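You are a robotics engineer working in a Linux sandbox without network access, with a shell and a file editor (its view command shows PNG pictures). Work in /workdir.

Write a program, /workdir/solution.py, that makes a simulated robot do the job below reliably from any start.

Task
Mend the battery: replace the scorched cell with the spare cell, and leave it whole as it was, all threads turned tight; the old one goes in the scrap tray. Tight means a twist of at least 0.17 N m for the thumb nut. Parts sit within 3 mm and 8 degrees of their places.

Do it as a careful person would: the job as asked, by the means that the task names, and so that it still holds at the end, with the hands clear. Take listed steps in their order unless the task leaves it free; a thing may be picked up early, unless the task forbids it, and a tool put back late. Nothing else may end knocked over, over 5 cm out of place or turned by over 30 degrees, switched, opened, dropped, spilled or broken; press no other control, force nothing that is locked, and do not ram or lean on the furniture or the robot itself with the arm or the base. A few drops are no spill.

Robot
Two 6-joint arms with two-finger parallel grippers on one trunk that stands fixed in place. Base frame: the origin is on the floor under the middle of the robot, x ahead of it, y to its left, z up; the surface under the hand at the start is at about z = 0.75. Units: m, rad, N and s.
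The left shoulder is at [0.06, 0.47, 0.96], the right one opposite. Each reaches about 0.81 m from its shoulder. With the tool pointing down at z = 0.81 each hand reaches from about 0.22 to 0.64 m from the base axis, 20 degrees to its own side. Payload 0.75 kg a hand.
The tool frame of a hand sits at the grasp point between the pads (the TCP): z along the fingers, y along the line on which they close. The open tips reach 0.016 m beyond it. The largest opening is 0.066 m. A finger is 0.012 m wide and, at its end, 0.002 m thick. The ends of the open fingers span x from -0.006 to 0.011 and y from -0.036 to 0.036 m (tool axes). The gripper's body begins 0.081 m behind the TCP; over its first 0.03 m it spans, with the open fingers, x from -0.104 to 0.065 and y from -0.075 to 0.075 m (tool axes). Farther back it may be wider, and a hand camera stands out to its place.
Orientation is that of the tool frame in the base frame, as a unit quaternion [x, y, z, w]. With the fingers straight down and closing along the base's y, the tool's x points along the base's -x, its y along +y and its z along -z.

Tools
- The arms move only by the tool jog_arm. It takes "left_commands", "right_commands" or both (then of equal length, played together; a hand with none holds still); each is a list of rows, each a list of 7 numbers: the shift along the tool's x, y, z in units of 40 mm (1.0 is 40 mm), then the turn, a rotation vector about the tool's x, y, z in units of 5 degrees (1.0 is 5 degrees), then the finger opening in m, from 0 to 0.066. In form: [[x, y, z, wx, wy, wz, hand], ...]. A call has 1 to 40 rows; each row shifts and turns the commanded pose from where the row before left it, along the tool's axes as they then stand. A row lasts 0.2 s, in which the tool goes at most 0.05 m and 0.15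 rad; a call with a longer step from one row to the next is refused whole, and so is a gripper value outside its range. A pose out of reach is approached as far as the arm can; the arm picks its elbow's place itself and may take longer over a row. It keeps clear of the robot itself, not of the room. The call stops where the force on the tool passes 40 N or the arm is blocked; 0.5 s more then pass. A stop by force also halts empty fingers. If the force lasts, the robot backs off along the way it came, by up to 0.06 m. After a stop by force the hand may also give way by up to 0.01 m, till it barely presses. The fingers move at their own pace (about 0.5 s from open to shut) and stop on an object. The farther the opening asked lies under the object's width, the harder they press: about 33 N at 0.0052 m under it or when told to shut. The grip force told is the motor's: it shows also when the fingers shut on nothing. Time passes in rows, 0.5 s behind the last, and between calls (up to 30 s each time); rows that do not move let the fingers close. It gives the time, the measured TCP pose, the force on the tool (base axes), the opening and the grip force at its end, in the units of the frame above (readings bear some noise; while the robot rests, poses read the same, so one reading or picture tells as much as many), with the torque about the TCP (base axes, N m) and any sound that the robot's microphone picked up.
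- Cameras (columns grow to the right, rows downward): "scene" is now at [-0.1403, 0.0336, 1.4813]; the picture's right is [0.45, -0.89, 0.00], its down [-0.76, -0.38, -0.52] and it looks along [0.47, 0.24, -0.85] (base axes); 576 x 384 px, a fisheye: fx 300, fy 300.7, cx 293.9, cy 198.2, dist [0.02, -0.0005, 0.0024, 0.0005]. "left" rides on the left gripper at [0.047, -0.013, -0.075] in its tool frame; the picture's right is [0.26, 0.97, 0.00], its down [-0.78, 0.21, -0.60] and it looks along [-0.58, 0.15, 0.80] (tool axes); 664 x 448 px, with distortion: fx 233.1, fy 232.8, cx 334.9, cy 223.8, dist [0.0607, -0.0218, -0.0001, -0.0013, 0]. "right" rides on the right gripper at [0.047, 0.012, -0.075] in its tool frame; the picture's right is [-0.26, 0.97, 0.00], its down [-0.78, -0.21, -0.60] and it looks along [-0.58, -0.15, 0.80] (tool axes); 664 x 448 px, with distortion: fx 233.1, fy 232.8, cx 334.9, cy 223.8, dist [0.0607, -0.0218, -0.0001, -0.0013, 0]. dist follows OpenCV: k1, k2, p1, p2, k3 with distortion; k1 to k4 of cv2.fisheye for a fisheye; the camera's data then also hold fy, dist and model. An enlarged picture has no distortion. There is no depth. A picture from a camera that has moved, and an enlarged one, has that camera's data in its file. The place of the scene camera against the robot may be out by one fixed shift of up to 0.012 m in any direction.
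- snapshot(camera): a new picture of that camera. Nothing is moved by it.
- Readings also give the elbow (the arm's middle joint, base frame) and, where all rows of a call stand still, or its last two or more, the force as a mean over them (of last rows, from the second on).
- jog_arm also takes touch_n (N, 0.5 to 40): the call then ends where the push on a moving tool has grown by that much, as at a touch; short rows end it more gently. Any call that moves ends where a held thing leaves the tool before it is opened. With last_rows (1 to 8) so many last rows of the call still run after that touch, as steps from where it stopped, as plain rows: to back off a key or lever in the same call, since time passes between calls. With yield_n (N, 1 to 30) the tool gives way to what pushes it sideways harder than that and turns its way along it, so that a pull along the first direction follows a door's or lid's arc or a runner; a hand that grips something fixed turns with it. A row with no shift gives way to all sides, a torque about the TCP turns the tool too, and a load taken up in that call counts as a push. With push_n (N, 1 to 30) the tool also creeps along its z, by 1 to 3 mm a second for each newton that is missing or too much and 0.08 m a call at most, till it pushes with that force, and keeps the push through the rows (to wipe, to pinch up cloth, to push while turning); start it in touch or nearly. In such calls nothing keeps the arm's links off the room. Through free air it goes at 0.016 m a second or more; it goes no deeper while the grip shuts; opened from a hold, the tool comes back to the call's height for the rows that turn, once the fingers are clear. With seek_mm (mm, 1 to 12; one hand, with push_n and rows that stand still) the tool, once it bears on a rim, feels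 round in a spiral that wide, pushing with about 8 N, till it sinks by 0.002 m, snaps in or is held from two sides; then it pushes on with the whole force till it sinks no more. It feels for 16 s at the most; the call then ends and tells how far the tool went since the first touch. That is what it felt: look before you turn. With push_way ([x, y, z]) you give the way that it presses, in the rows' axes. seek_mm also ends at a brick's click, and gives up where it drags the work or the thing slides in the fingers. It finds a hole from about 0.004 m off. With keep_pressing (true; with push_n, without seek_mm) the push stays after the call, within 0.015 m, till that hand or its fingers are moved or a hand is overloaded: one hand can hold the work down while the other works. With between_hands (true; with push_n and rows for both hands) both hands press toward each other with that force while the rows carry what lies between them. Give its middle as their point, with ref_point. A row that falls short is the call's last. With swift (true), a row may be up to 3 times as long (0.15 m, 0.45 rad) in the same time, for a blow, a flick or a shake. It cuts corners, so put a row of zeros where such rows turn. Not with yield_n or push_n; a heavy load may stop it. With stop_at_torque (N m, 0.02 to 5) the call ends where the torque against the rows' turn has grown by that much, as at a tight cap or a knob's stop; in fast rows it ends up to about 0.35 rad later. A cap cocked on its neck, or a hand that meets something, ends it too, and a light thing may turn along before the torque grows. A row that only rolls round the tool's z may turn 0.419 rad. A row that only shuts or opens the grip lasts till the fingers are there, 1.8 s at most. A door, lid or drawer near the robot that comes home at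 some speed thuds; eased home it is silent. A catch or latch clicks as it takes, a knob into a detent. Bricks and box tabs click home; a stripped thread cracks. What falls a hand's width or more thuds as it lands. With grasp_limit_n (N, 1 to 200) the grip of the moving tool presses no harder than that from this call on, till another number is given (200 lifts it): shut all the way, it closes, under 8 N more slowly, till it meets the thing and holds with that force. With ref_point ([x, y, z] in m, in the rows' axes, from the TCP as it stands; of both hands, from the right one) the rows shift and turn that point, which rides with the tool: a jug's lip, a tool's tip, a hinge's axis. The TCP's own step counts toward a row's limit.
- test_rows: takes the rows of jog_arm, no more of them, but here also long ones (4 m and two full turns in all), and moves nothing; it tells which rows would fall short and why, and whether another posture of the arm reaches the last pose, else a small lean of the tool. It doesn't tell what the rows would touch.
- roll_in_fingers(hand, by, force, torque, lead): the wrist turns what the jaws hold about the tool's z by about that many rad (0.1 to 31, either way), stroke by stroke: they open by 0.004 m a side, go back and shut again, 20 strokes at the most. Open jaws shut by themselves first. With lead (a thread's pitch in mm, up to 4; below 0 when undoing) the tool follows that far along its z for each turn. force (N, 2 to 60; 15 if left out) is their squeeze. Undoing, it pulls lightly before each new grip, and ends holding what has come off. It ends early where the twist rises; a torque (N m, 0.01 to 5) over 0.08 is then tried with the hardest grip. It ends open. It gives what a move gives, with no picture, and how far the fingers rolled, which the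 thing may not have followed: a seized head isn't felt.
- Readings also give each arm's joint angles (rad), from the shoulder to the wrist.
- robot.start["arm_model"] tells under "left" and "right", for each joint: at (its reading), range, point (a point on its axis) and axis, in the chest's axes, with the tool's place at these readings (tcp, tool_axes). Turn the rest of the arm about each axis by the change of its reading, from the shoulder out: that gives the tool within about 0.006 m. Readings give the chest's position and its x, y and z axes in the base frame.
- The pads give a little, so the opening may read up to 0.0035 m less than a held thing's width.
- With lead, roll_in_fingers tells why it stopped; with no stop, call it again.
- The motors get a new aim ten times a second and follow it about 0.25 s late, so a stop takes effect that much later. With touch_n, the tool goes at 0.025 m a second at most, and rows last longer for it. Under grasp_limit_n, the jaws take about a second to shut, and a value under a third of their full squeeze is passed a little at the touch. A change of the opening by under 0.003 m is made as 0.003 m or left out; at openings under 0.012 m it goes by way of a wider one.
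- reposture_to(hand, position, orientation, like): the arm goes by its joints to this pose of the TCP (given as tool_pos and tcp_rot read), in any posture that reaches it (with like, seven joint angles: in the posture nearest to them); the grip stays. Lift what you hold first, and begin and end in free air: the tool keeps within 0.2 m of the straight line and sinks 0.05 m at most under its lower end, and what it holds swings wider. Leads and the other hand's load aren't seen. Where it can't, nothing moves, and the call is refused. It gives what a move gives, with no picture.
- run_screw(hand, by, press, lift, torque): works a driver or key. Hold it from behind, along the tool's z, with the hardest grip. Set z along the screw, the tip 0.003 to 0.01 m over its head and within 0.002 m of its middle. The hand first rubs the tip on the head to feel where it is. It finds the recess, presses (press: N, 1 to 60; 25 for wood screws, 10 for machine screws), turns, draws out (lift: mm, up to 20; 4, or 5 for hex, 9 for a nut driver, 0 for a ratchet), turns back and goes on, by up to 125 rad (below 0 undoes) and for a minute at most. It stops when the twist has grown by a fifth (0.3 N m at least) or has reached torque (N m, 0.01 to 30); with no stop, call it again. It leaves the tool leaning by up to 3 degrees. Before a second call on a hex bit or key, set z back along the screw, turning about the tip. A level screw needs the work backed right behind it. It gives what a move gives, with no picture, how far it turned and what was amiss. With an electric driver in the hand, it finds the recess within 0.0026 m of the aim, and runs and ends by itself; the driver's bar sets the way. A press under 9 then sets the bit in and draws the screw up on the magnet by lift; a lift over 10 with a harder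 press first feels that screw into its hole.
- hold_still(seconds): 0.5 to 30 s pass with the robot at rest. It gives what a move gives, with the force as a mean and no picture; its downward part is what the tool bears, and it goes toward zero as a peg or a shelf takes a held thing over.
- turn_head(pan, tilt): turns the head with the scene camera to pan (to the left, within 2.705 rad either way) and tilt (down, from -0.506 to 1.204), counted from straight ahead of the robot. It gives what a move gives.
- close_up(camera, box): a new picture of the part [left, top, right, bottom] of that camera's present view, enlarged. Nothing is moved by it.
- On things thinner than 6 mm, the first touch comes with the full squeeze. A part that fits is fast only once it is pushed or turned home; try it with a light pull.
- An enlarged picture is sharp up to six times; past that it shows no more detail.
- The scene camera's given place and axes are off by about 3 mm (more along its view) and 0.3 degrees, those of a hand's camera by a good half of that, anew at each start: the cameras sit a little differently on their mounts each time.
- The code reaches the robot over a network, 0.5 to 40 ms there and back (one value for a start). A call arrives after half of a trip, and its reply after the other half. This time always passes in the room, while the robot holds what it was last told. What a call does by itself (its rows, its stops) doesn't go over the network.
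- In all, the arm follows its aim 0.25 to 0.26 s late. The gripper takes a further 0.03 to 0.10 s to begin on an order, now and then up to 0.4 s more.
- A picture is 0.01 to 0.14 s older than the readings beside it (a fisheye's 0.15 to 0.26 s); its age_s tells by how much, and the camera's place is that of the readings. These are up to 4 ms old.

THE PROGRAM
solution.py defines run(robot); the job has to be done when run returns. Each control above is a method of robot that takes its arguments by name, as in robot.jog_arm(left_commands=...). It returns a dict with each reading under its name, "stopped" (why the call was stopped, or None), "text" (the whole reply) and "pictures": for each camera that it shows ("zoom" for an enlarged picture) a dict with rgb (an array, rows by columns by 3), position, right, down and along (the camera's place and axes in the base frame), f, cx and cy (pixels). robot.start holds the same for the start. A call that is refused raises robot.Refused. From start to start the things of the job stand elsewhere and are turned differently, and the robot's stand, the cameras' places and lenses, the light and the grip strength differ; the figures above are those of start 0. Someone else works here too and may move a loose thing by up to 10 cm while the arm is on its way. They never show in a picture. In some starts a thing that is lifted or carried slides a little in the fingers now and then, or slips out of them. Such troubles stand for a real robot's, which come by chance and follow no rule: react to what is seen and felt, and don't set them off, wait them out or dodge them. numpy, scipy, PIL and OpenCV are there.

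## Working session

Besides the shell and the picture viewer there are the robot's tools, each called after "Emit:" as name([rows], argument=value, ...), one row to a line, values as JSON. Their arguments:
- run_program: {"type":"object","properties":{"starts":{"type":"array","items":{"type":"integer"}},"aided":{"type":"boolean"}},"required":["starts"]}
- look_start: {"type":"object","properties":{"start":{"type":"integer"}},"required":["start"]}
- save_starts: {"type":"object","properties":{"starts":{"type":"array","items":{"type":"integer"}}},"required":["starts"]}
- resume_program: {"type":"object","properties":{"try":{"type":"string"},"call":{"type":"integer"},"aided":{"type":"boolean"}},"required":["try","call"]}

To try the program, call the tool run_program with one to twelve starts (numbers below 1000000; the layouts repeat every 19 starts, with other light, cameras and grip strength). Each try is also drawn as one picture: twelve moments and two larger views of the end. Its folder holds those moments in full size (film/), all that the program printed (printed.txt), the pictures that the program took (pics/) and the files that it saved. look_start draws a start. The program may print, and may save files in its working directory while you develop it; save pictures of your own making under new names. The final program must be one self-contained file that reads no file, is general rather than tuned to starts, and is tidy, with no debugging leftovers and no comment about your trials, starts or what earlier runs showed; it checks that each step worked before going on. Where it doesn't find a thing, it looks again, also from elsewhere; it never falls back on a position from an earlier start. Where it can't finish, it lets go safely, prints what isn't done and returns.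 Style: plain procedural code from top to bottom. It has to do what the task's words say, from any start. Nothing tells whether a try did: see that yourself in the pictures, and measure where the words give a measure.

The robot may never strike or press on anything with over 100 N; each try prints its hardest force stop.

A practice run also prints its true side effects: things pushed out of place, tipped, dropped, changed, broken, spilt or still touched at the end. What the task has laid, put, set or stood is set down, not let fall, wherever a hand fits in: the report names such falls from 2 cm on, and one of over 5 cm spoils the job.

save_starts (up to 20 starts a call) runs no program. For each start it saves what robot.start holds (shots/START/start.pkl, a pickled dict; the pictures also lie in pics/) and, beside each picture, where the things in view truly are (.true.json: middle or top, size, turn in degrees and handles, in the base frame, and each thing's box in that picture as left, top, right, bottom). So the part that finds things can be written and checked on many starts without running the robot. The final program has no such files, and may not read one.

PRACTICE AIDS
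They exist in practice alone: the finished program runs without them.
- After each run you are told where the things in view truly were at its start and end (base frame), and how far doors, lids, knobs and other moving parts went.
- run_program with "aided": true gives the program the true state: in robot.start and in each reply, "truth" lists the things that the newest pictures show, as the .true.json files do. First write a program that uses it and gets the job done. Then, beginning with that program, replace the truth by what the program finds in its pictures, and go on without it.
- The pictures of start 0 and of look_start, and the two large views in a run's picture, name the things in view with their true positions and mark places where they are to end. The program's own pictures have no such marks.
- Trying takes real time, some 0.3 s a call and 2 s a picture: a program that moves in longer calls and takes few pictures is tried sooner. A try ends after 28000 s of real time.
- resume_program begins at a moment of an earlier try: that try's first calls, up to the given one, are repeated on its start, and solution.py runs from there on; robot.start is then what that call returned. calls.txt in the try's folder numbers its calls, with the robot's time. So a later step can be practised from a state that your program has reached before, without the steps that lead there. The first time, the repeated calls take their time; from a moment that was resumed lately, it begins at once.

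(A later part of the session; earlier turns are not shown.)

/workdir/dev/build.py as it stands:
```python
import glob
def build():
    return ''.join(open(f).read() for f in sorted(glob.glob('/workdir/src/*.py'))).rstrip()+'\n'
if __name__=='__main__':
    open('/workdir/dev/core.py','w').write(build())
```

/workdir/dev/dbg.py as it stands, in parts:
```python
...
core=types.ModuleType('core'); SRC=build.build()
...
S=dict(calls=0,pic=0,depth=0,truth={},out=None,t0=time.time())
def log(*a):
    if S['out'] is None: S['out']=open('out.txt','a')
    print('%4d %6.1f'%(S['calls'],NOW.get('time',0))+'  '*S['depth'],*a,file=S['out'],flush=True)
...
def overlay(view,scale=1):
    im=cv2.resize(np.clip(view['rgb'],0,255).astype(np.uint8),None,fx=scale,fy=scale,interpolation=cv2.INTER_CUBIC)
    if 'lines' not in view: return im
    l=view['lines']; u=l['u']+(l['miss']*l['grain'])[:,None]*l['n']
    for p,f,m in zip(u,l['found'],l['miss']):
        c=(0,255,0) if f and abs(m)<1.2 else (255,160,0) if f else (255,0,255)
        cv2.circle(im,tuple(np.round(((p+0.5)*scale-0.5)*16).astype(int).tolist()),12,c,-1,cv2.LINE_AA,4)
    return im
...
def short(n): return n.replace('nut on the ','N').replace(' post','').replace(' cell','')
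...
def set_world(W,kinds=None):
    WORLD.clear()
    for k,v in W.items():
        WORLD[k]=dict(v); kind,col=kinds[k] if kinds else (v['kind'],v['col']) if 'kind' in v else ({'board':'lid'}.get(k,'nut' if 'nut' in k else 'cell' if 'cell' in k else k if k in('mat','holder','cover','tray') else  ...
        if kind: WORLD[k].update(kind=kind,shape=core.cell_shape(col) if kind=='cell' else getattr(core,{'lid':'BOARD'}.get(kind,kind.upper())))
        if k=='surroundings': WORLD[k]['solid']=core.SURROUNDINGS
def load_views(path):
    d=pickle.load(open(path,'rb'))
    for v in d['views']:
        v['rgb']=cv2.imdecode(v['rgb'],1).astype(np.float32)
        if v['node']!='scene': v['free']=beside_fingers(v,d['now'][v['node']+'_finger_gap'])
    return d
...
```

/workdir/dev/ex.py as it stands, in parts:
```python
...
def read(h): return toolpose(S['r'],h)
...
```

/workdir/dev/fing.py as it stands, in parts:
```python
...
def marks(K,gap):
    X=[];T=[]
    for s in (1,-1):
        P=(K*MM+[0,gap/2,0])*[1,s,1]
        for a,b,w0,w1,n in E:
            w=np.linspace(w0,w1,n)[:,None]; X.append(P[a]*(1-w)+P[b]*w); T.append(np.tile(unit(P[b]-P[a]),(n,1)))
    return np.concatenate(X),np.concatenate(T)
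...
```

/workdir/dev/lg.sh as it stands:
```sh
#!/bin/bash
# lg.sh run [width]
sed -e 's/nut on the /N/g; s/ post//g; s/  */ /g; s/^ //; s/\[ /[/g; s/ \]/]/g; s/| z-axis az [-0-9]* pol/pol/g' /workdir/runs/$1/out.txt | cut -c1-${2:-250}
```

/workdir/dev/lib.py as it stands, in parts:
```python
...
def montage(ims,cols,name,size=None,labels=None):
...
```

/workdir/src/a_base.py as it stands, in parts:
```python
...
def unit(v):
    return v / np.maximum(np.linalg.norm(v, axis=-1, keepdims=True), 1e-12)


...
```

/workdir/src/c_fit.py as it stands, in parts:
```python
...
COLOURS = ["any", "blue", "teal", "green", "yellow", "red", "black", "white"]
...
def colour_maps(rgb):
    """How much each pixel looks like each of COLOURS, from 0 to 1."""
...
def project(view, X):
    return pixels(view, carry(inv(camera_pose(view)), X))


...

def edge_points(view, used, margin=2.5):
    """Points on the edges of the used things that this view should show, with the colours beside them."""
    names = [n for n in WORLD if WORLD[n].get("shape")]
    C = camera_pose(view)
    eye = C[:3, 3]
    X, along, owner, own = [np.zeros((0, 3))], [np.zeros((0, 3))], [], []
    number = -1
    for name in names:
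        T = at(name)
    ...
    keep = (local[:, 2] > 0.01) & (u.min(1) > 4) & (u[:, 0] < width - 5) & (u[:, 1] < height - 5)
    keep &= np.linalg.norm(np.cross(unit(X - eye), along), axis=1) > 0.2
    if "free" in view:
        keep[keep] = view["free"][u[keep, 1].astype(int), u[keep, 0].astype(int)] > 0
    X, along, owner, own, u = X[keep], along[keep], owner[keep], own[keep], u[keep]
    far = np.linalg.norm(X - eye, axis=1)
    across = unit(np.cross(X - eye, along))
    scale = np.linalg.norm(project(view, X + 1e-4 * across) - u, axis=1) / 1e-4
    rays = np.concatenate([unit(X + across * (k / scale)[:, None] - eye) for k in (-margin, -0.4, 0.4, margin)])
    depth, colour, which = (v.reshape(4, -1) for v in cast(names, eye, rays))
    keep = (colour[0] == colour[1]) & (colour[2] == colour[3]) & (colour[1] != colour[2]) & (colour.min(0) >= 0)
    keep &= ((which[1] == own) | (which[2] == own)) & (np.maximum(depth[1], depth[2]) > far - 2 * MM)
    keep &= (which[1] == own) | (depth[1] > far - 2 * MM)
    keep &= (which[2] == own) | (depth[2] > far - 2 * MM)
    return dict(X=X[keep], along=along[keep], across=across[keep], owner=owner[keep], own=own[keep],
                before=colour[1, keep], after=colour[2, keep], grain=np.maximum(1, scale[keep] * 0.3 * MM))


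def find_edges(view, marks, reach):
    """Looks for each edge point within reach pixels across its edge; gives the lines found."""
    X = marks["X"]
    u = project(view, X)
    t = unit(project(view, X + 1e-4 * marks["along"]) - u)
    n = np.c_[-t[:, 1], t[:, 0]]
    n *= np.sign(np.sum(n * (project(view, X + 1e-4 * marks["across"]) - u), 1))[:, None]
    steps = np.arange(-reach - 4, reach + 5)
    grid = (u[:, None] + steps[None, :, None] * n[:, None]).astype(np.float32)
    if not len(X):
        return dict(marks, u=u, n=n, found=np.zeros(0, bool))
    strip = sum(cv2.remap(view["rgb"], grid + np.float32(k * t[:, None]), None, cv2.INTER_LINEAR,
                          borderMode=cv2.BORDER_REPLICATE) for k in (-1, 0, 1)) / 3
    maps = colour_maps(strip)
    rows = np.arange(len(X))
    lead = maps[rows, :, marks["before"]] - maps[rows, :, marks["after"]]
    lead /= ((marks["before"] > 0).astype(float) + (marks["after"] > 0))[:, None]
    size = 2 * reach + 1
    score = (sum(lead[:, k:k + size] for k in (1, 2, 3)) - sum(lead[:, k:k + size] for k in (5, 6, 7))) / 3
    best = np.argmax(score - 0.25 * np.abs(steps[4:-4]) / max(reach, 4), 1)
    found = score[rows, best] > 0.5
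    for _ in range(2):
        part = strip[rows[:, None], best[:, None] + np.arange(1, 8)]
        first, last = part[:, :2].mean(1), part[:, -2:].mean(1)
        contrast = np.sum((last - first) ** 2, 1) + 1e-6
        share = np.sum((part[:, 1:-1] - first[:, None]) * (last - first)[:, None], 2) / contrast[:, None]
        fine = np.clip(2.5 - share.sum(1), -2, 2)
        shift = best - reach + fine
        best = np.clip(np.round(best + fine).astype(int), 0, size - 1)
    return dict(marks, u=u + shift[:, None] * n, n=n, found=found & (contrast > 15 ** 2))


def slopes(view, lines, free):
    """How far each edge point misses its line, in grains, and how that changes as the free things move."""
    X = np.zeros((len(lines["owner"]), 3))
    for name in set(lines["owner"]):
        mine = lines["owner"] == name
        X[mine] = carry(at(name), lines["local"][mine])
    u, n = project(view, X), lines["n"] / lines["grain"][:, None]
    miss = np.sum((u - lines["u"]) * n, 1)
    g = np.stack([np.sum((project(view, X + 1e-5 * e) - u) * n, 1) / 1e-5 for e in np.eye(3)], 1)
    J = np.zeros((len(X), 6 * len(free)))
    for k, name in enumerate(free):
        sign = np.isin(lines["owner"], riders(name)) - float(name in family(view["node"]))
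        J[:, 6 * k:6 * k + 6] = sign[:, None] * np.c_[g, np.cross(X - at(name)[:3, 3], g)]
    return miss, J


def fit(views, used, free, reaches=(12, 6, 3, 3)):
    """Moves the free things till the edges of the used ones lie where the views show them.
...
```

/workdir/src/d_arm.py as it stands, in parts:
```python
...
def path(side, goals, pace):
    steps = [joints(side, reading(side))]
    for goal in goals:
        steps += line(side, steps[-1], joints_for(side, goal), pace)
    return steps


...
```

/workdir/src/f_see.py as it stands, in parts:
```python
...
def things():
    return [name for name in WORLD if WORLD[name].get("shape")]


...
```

View /workdir/pics/m.png

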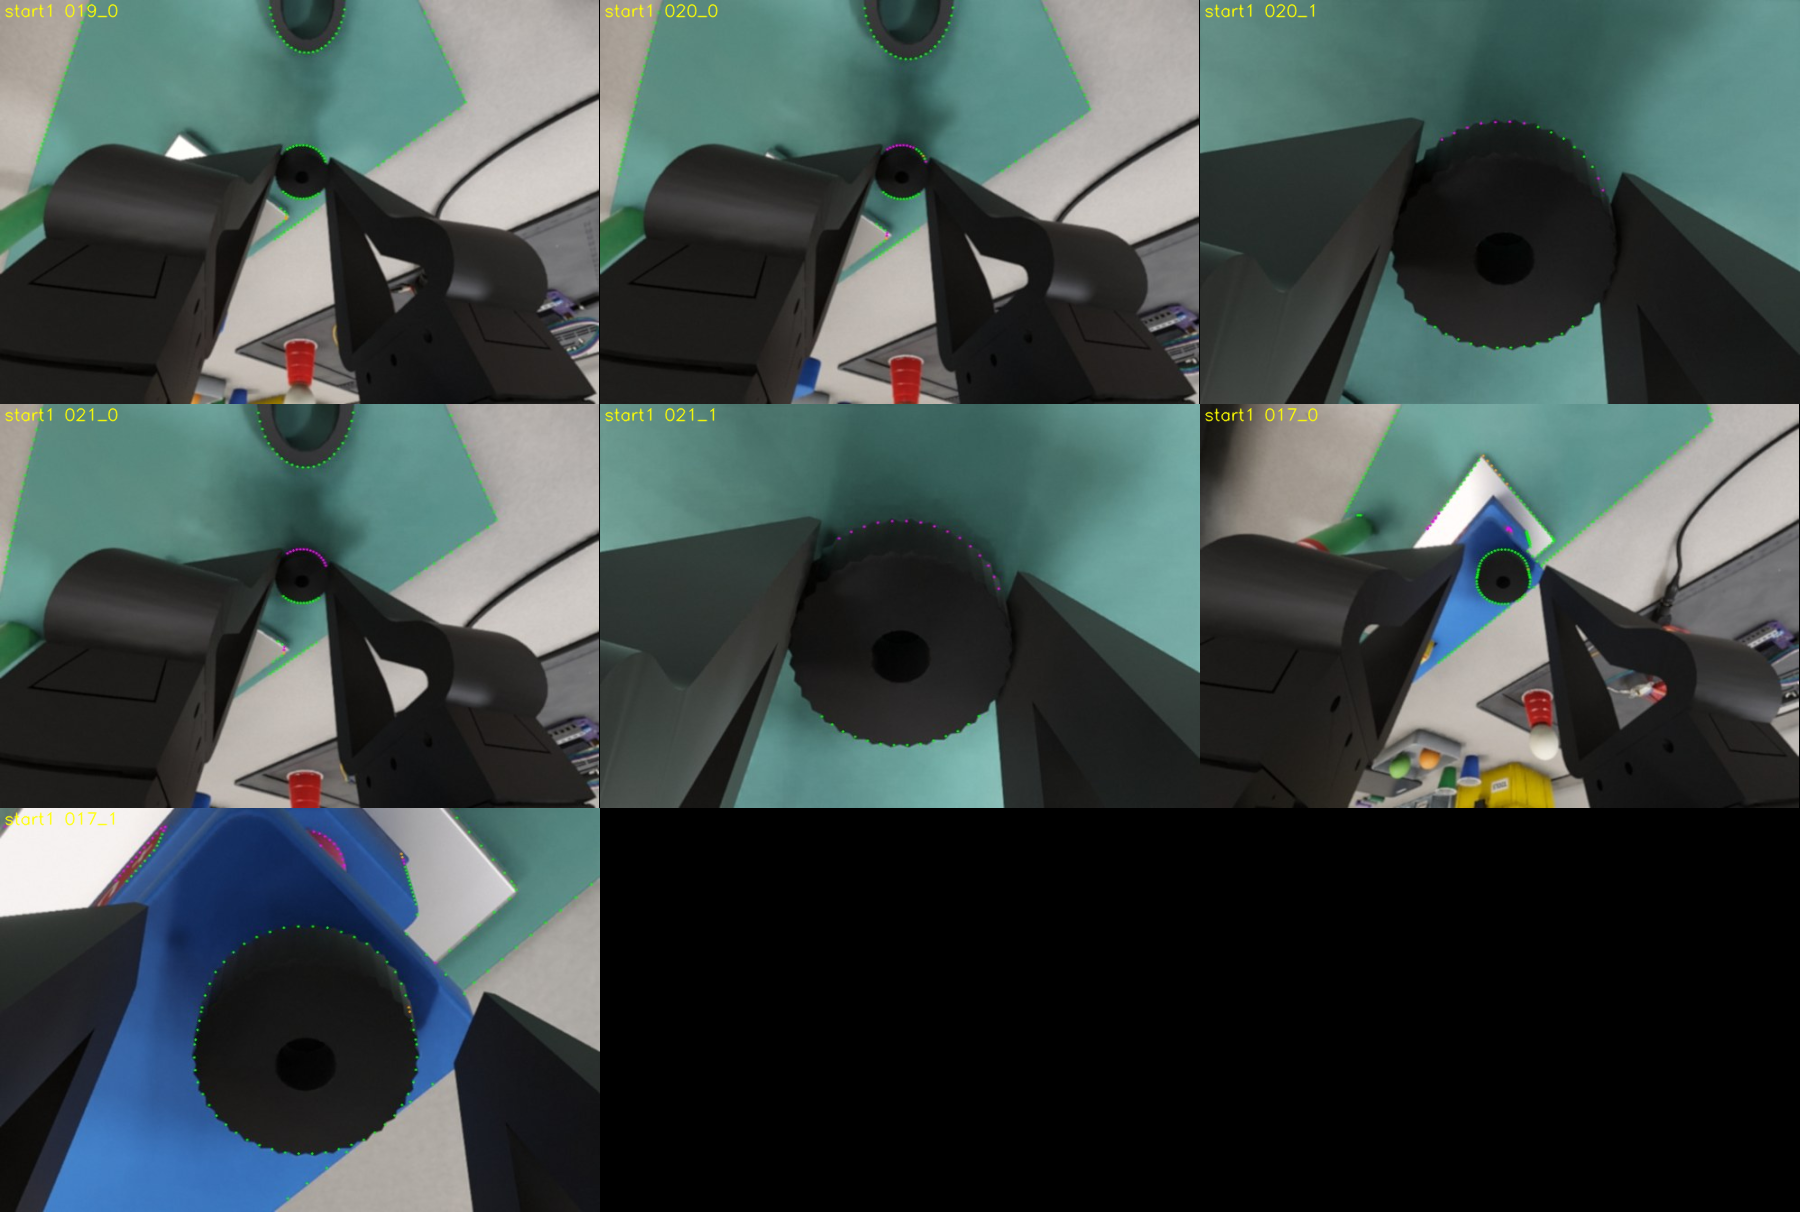

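```bash
cd /workdir; python - <<'EOF'
import re
p='src/c_fit.py'; s=open(p).read()
s=s.replace('''def edge_points(view, used, margin=2.5):''','''def edge_points(view, used):''')
s=s.replace('''    rays = np.concatenate([unit(X + across * (k / scale)[:, None] - eye) for k in (-margin, -0.4, 0.4, margin)])
''','''    grain = np.maximum(1, scale * 0.3 * MM)
    aside = across * (np.sqrt(grain) / scale)[:, None]
    rays = np.concatenate([unit(X + k * aside - eye) for k in (-2.5, -0.4, 0.4, 2.5)])
''')
s=s.replace("after=colour[2, keep], grain=np.maximum(1, scale[keep] * 0.3 * MM))","after=colour[2, keep], grain=grain[keep])")
a=s.index('def find_edges'); b=s.index('def slopes')
s=s[:a]+'''def find_edges(view, marks, reach):
    """Looks for each edge point within reach steps across its edge; gives the lines found."""
    X = marks["X"]
    u = project(view, X)
    t = unit(project(view, X + 1e-4 * marks["along"]) - u)
    n = np.c_[-t[:, 1], t[:, 0]]
    n *= np.sign(np.sum(n * (project(view, X + 1e-4 * marks["across"]) - u), 1))[:, None]
    if not len(X):
        return dict(marks, u=u, n=n, found=np.zeros(0, bool))
    pace = np.sqrt(marks["grain"])[:, None]
    steps = np.arange(-reach - 4, reach + 5)
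    grid = u[:, None] + steps[None, :, None] * (pace * n)[:, None]
    strip = sum(cv2.remap(view["rgb"], np.float32(grid + k * (pace * t)[:, None]), None, cv2.INTER_LINEAR,
                          borderMode=cv2.BORDER_REPLICATE) for k in (-1, 0, 1)) / 3
    maps, rows, size = colour_maps(strip), np.arange(len(X)), 2 * reach + 1

    def sides(values):
        return [sum(values[:, k + j:k + j + size] for j in range(3)) / 3 for k in (1, 5)]

    lead = maps[rows, :, marks["before"]] - maps[rows, :, marks["after"]]
    score = np.subtract(*sides(lead)) / ((marks["before"] > 0).astype(float) + (marks["after"] > 0))[:, None]
    # A colour in deep shade passes for black too; there the darker side is the black one.
    black = COLOURS.index("black")
    darker = -np.subtract(*sides(np.log(strip.max(-1) + 10)))
    for colour, blackness, sign in zip((marks["before"], marks["after"]), sides(maps[..., black]), (1, -1)):
        score = np.maximum(score, (colour == black)[:, None] * blackness * 0.9 * np.tanh(4 * sign * darker))
    best = np.argmax(score - 0.25 * np.abs(steps[4:-4]) / max(reach, 4), 1)
    found = score[rows, best] > 0.5
    for _ in range(2):
        part = strip[rows[:, None], best[:, None] + np.arange(1, 8)]
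        first, last = part[:, :2].mean(1), part[:, -2:].mean(1)
        contrast = np.sum((last - first) ** 2, 1) + 1e-6
        share = np.sum((part[:, 1:-1] - first[:, None]) * (last - first)[:, None], 2) / contrast[:, None]
        fine = np.clip(2.5 - share.sum(1), -2, 2)
        shift = best - reach + fine
        best = np.clip(np.round(best + fine).astype(int), 0, size - 1)
    return dict(marks, u=u + shift[:, None] * pace * n, n=n, found=found & (contrast > 10 ** 2))


'''+s[b:]
open(p,'w').write(s)
EOF
cat > dev/refit.py <<'EOF'
# refit.py run n ... : redo the fit of saved looks, print tallies, write overlay montage
import sys; sys.path.insert(0,'/workdir/dev')
from dbg import *
import dbg, lib
dbg.S['out']=sys.stdout
def refit(run,n,free=None,reaches=(6,3,3)):
    d=load_views('/workdir/runs/%s/ov/%03d.pkl'%(run,n)); set_world(d['world']); side=d['tag']
    fr={side:HAND_SPREAD} if side in SIDES else {side:ON_A_SURFACE}
    for m in things():
        if WORLD[m]['on'] in SIDES: fr[m]=IN_HAND
    fr.update(free or {})
    t=core.fit(d['views'],things(),fr,reaches)
    return d,t
if __name__=='__main__':
    run=sys.argv[1]; ims=[]; L=[]
    for a in sys.argv[2:]:
        r=run
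        if ':' in a: r,a=a.split(':')
        d,t=refit(r,int(a)); print(r,a,' '.join('%s %d/%d'%(short(m),*c) for m,c in t.items() if c[1]>3))
        for v in d['views']: ims.append(overlay(v)); L.append(r[4:]+' '+a)
    lib.montage(ims,3,'/workdir/pics/m.png',size=(600,405),labels=L)
EOF
python dev/refit.py 015_start1 20 21 7 8 16; dev/lg.sh 015_start1 400 | grep "look#\(7\|8\|16\) " | sed 's/.*mat/mat/'
```

```text
015_start1 20 mat 86/86 holder 7/10 Nred 56/57
015_start1 21 mat 83/83 holder 5/8 Nred 51/57
015_start1 7 mat 121/121 holder 57/57 board 47/120 cover 98/101 Nred 106/116 spare 119/148
015_start1 8 mat 104/104 holder 71/74 board 68/115 cover 71/75 Nred 92/112 spare 41/60
015_start1 16 mat 64/69 holder 118/177 cover 48/48 Nred 121/121 spare 37/45
mat 121/121 holder 57/57 board 47/120 cover 97/101 Nred 101/115 spare 121/148
mat 104/104 holder 72/74 board 52/115 cover 69/73 Nred 90/112 spare 43/60
mat 64/69 holder 123/180 cover 48/48 Nred 121/121 spare 38/47
```

View /workdir/pics/m.png

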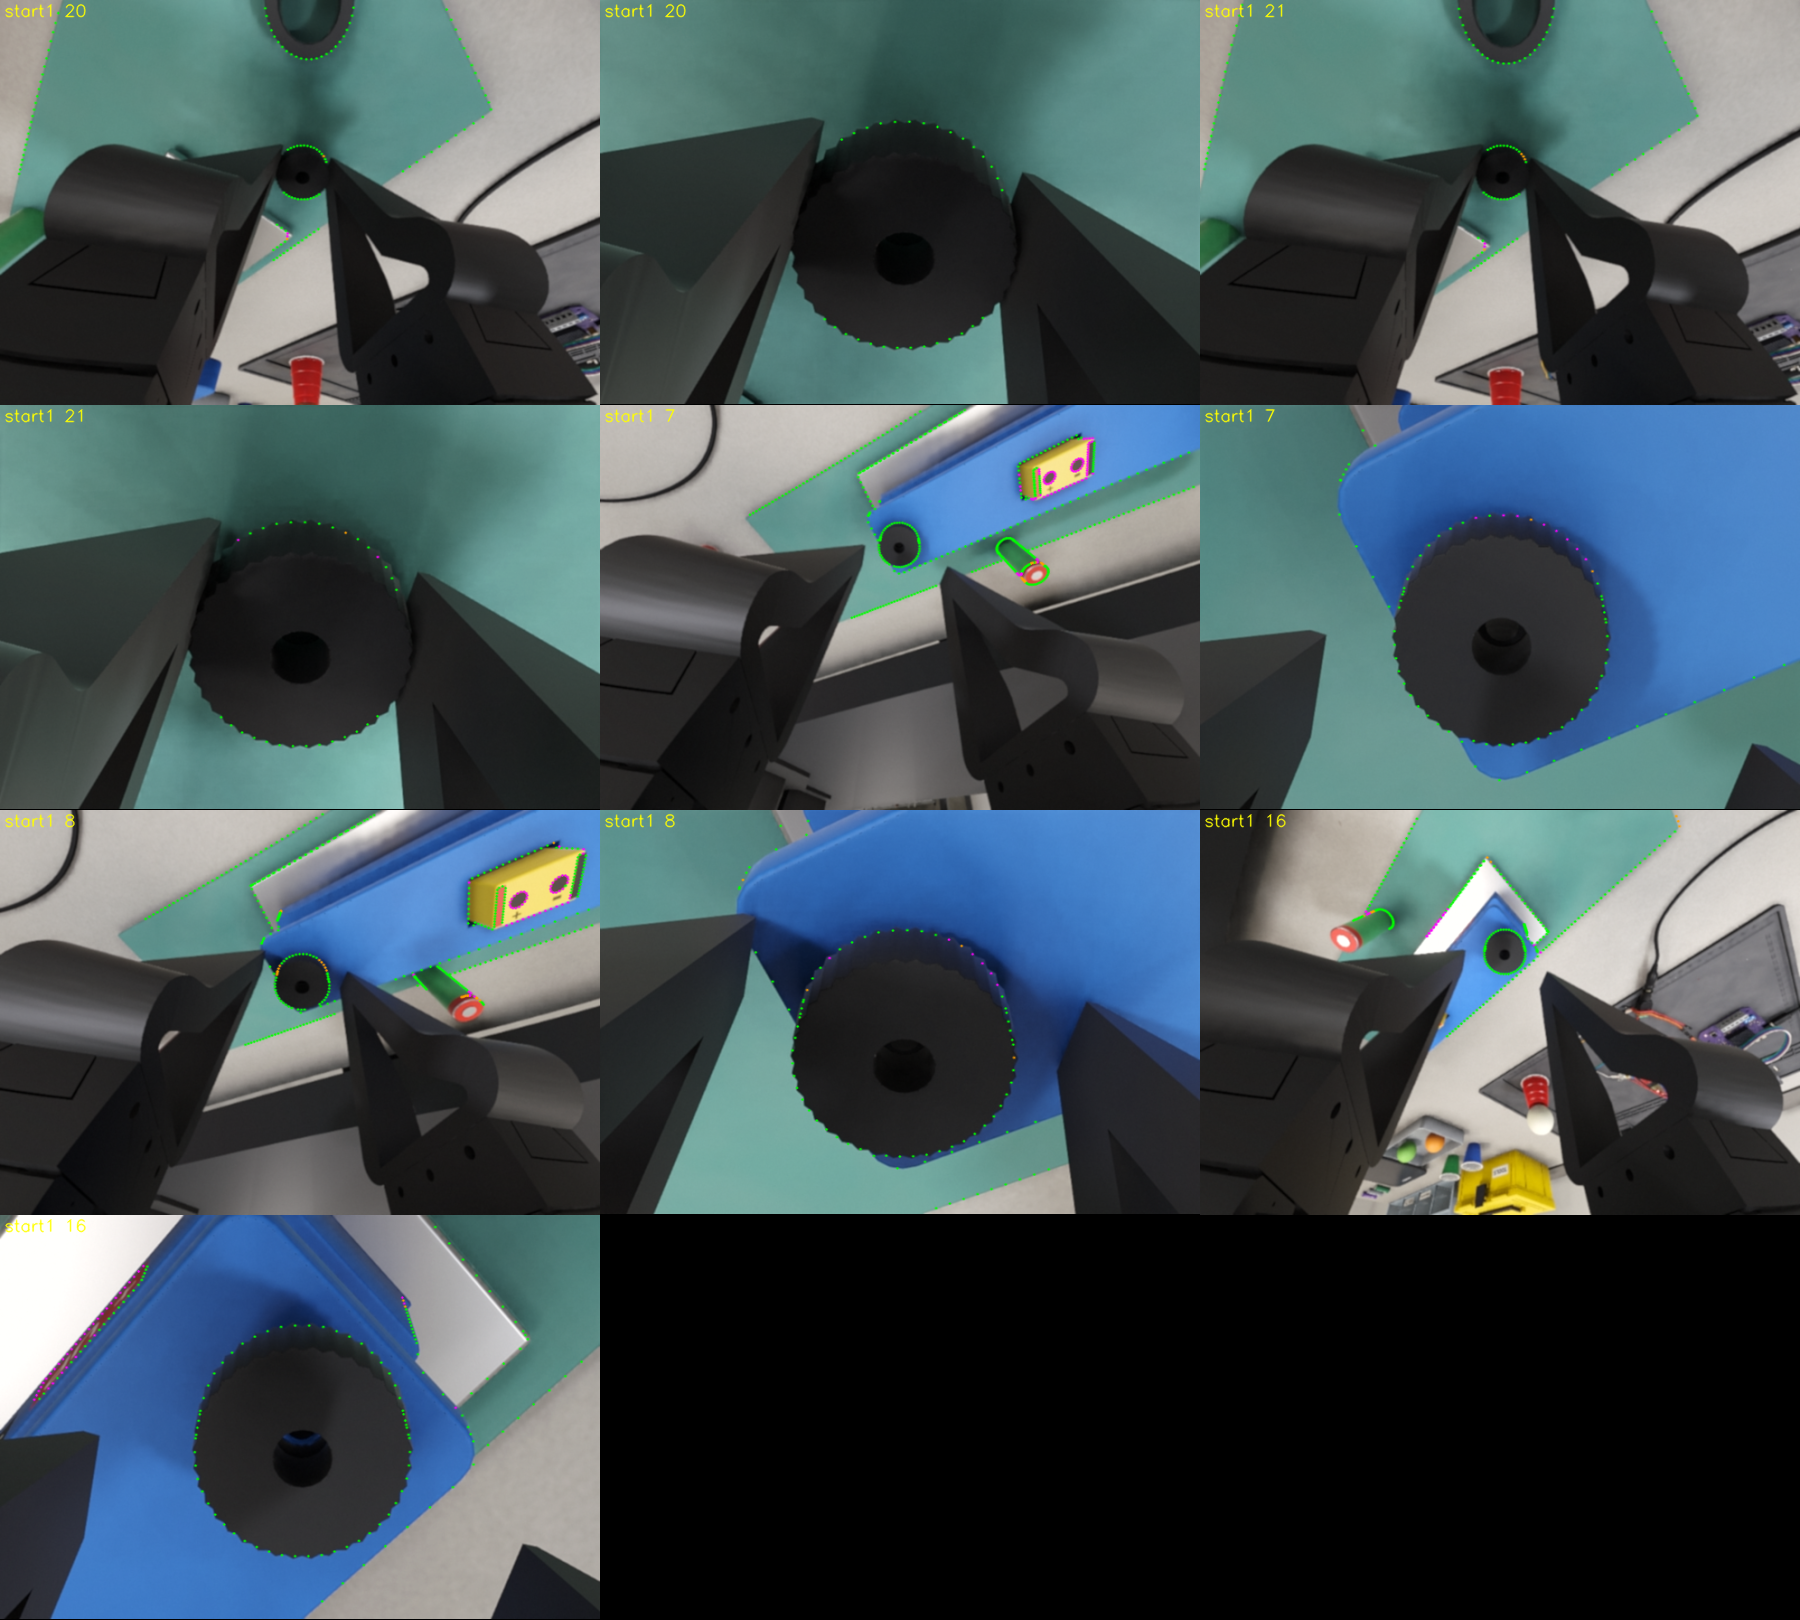

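```bash
cd /workdir; cat dev/t1.py | head -70; ls shots | tr '\n' ' '; ls shots/1 shots/1/pics; sed -n 1,40p dev/lib.py
```

```text
import sys; sys.path.insert(0,'/workdir/dev')
import lib, pickle
from vis import *
np.set_printoptions(precision=2,suppress=True,linewidth=200)
def mkview(P,node,Tnode,gain=1):
    v=dict(P); C=pose(P['position'],Rotation.from_matrix(lib.axes(P).T).as_matrix())
    v.update(node=node,mount=inv(Tnode)@C,rgb=P['rgb'].astype(np.float32)*np.float32(gain))
    return v
def balance(rgb):
    f=rgb.reshape(-1,3)[::7].astype(float)+1; mx=f.max(1); mn=f.min(1)
    m=(mn>0.72*mx)&(mx>110)&(mx<245)
    w=np.median(f[m]/f[m].mean(1,keepdims=True),0)
    return A([1.03,1,0.97])/w
def overlay(nodes,view,scale=1):
    im=cv2.resize(np.clip(view['rgb'],0,255).astype(np.uint8),None,fx=scale,fy=scale,interpolation=cv2.INTER_CUBIC)
    l=view['lines']; u=l['u']+l['miss'][:,None]*l['n']
    for p,f,m in zip(u,l['found'],l['miss']):
        c=(0,255,0) if f and abs(m)<1.2 else (255,160,0) if f else (255,0,255)
        cv2.circle(im,tuple(np.round(((p+0.5)*scale-0.5)*16).astype(int).tolist()),12,c,-1,cv2.LINE_AA,4)
    return im
def finger_mask(view,gap):
    m=np.ones(view['rgb'].shape[:2],np.uint8)
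    parts=[[(-4,0,18),(12,0,18),(-4,3,18),(12,3,18),(-14,0,-35),(-14,26,-25),(24,0,-25),(24,26,-22),(-20,0,-62),(-20,26,-62)],
           [(x,y,z) for y in (0,27) for x,z in ((20,-22),(27,-31),(31,-42),(29,-52),(22,-62),(-20,-62))]]
    for s in (-1,1):
        for p in parts:
            X=A(p)*MM; X[:,1]=s*(X[:,1]+gap/2-0.001)
            X=np.concatenate([X*(1-w)+X[j]*w for j in range(len(X)) for w in (0,0.5)])
            C=carry(inv(view['mount']),X); C=C[C[:,2]>0.005]
            u=np.clip(pixels(view,C),-20000,20000)
            cv2.fillConvexPoly(m,cv2.convexHull(u.astype(np.int32)),0)
    return m
SL=[57,19,-19,-57]
def shapes(plate=5,bx=18,by=100,bz=36,br=3,post=6,ring=(-10,165),cr=4):
    mat=[prism('teal',75,200,-6,0,2,edges='tbs'),disc('black',14,0,14,*ring,edges='ts'),disc('hole',10,14,14.05,*ring,edges='')]
    holder=[prism('any',42,110,0,plate,edges='tbs'),prism('blue',bx,by,plate,bz,br,edges='ts'),disc('red',post,bz,75,y=88,edges='bs'),disc('black',post,bz,75,y=-88,edges='bs')]
    holder+=[prism('red' if i%2==0 else 'black',0.05,15,14,28,x=-bx-0.05,y=y) for i,y in enumerate(SL)]
    holder+=[disc('green' if i!=2 else 'hole',9,bz,75,y=y,edges='s') for i,y in enumerate(SL)]
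    cover=[prism('blue',22,101,77,85,cr),prism('hole',10,14,85,85.05,edges='')]
    board=[prism('hole',15,98,75,77,edges=''),prism('yellow',8,12,77,97),disc('black',2.6,97,97.05,y=5.5,edges='t'),disc('black',2.6,97,97.05,y=-5.5,edges='t'),prism('red',7.5,1,97,97.05,y=10.5,edges='t'),prism('black',7.5,1,97,97.05,y=-10.5,edges='t')]
    nut=[disc('black',6.5,0,5),disc('black',12.3,5,13)]
    return mat,holder,cover,board,nut
def world(x,y,**kw):
    mat,holder,cover,board,nut=shapes(**kw)
    T=pose([x,y,0.756])
    return dict(mat=dict(T=pose([x-0.02,y+0.03,0.756]),shape=mat),holder=dict(T=T,shape=holder),cover=dict(T=T,shape=cover,on='holder'),board=dict(T=T,shape=board,on='holder'),
        nut0=dict(T=T@pose([0,0.088,0.085]),shape=nut,on='holder'),nut1=dict(T=T@pose([0,-0.088,0.085]),shape=nut,on='holder'))
def toolpose(st,h): return pose(st[h+'_tool_pos'],Rotation.from_quat(st[h+'_tcp_rot']).as_matrix())
if __name__=='__main__':
    import time
    L=pickle.load(open('/workdir/runs/006_start1/log.pkl','rb'))
    ims=[]
    for l in L:
        if l['tag']!='wide': continue
        nodes=world(0.35,-0.06); T=toolpose(l['state'],'right'); nodes['right']=dict(T=T)
        v=mkview(l['pic'],'right',T,balance(l['pic']['rgb'])); v['free']=finger_mask(v,0.066)
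        t0=time.time()
        t=fit(nodes,[v],['mat','holder','cover','board','nut0','nut1'],{'right':[10,10,10,5,5,5]},(32,24,12,6,3,3))
        print(T[:3,3],between(T,nodes['right']['T'])/np.repeat([MM,DEG],3),t,round(time.time()-t0,2))
        im=overlay(nodes,v); im[v['free']==0]//=2; im[v['free']==0]+=60
        ims.append(im)
    lib.montage(ims[:6],3,'/workdir/pics/z.png')
0 1 10 11 12 13 14 15 16 17 18 2 3 4 5 6 7 8 9 shots/1:
pics
start.pkl

shots/1/pics:
000_left.json
000_left.png
000_left.true.json
000_right.json
000_right.png
000_right.true.json
000_scene.json
000_scene.png
000_scene.true.json
import numpy as np, cv2, pickle, time
from scipy.spatial.transform import Rotation as Rot
A=np.array
def rv(v): return Rot.from_rotvec(np.asarray(v,float)).as_matrix()
def lg(R): return Rot.from_matrix(R).as_rotvec()
DOWN=A([[-1,0,0],[0,1,0],[0,0,-1.]])
def tool(yaw=0,tilt=0,side=0):
    return rv([0,0,np.radians(yaw)])@DOWN@rv([0,np.radians(tilt),0])@rv([np.radians(side),0,0])
class Bot:
    def __init__(s,robot):
        s.r=robot; s.last=robot.start; s.log=[]
        s.cmd={h:s.pose(h) for h in ('left','right')}
        s.gap={h:s.last[h+'_finger_gap'] if s.last[h+'_grip_force']<3 else 0.0 for h in s.cmd}
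    def pose(s,h):
        return A(s.last[h+'_tool_pos']), Rot.from_quat(s.last[h+'_tcp_rot']).as_matrix()
    def rows(s,h,p,R,step=0.03,turn=0.14,gap=None,n=None):
        p0,R0=s.cmd[h]; p=A(p,float); w=lg(R0.T@R)
        if gap is not None: s.gap[h]=gap
        if n is None: n=int(max(1,np.ceil(np.linalg.norm(p-p0)/step),np.ceil(np.linalg.norm(w)/turn)))
        out=[]
        for i in range(n):
            Ri=R0@rv(w*i/n)
            out.append([*map(float,Ri.T@(p-p0)/n/0.04),*map(float,np.degrees(w/n)/5),float(s.gap[h])])
        s.cmd[h]=(p,R)
        return out
    def play(s,h,rows,**kw):
        for i in range(0,len(rows),40):
            r=s.r.jog_arm(**{h+'_commands':rows[i:i+40]},**kw); s.last=r
            if r['stopped']: print('STOPPED',r['stopped']); break
        return r
    def go(s,h,p,R,gap=None,step=0.03,**kw):
        return s.play(h,s.rows(h,p,R,gap=gap,step=step),**kw)
    def show(s,h,tag=''):
        r=s.last; p,R=s.pose(h); pc,Rc=s.cmd[h]
        print(tag,'t',r['time'],'p',p,'err',np.round((p-pc)*1e3,1),np.round(np.degrees(lg(R@Rc.T)),1),'F',r[h+'_contact_force'],'T',r[h+'_wrist_torque'],'gap',r[h+'_finger_gap'],r[h+'_grip_force'],'q',r[h+'_joint angles'],r['stopped'])
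    def pic(s,cam,box=None,tag=''):
        if box is None: r=s.r.snapshot(camera=cam); P=r['pictures'][cam]
        else: r=s.r.close_up(camera=cam,box=[int(round(b)) for b in box]); P=r['pictures']['zoom']
        s.log.append(dict(tag=tag,cam=cam,box=box,pic=P,state={k:v for k,v in s.last.items() if k not in('pictures','text','truth')},cmd=dict(s.cmd),truth=r.get('truth')))
        return P
```

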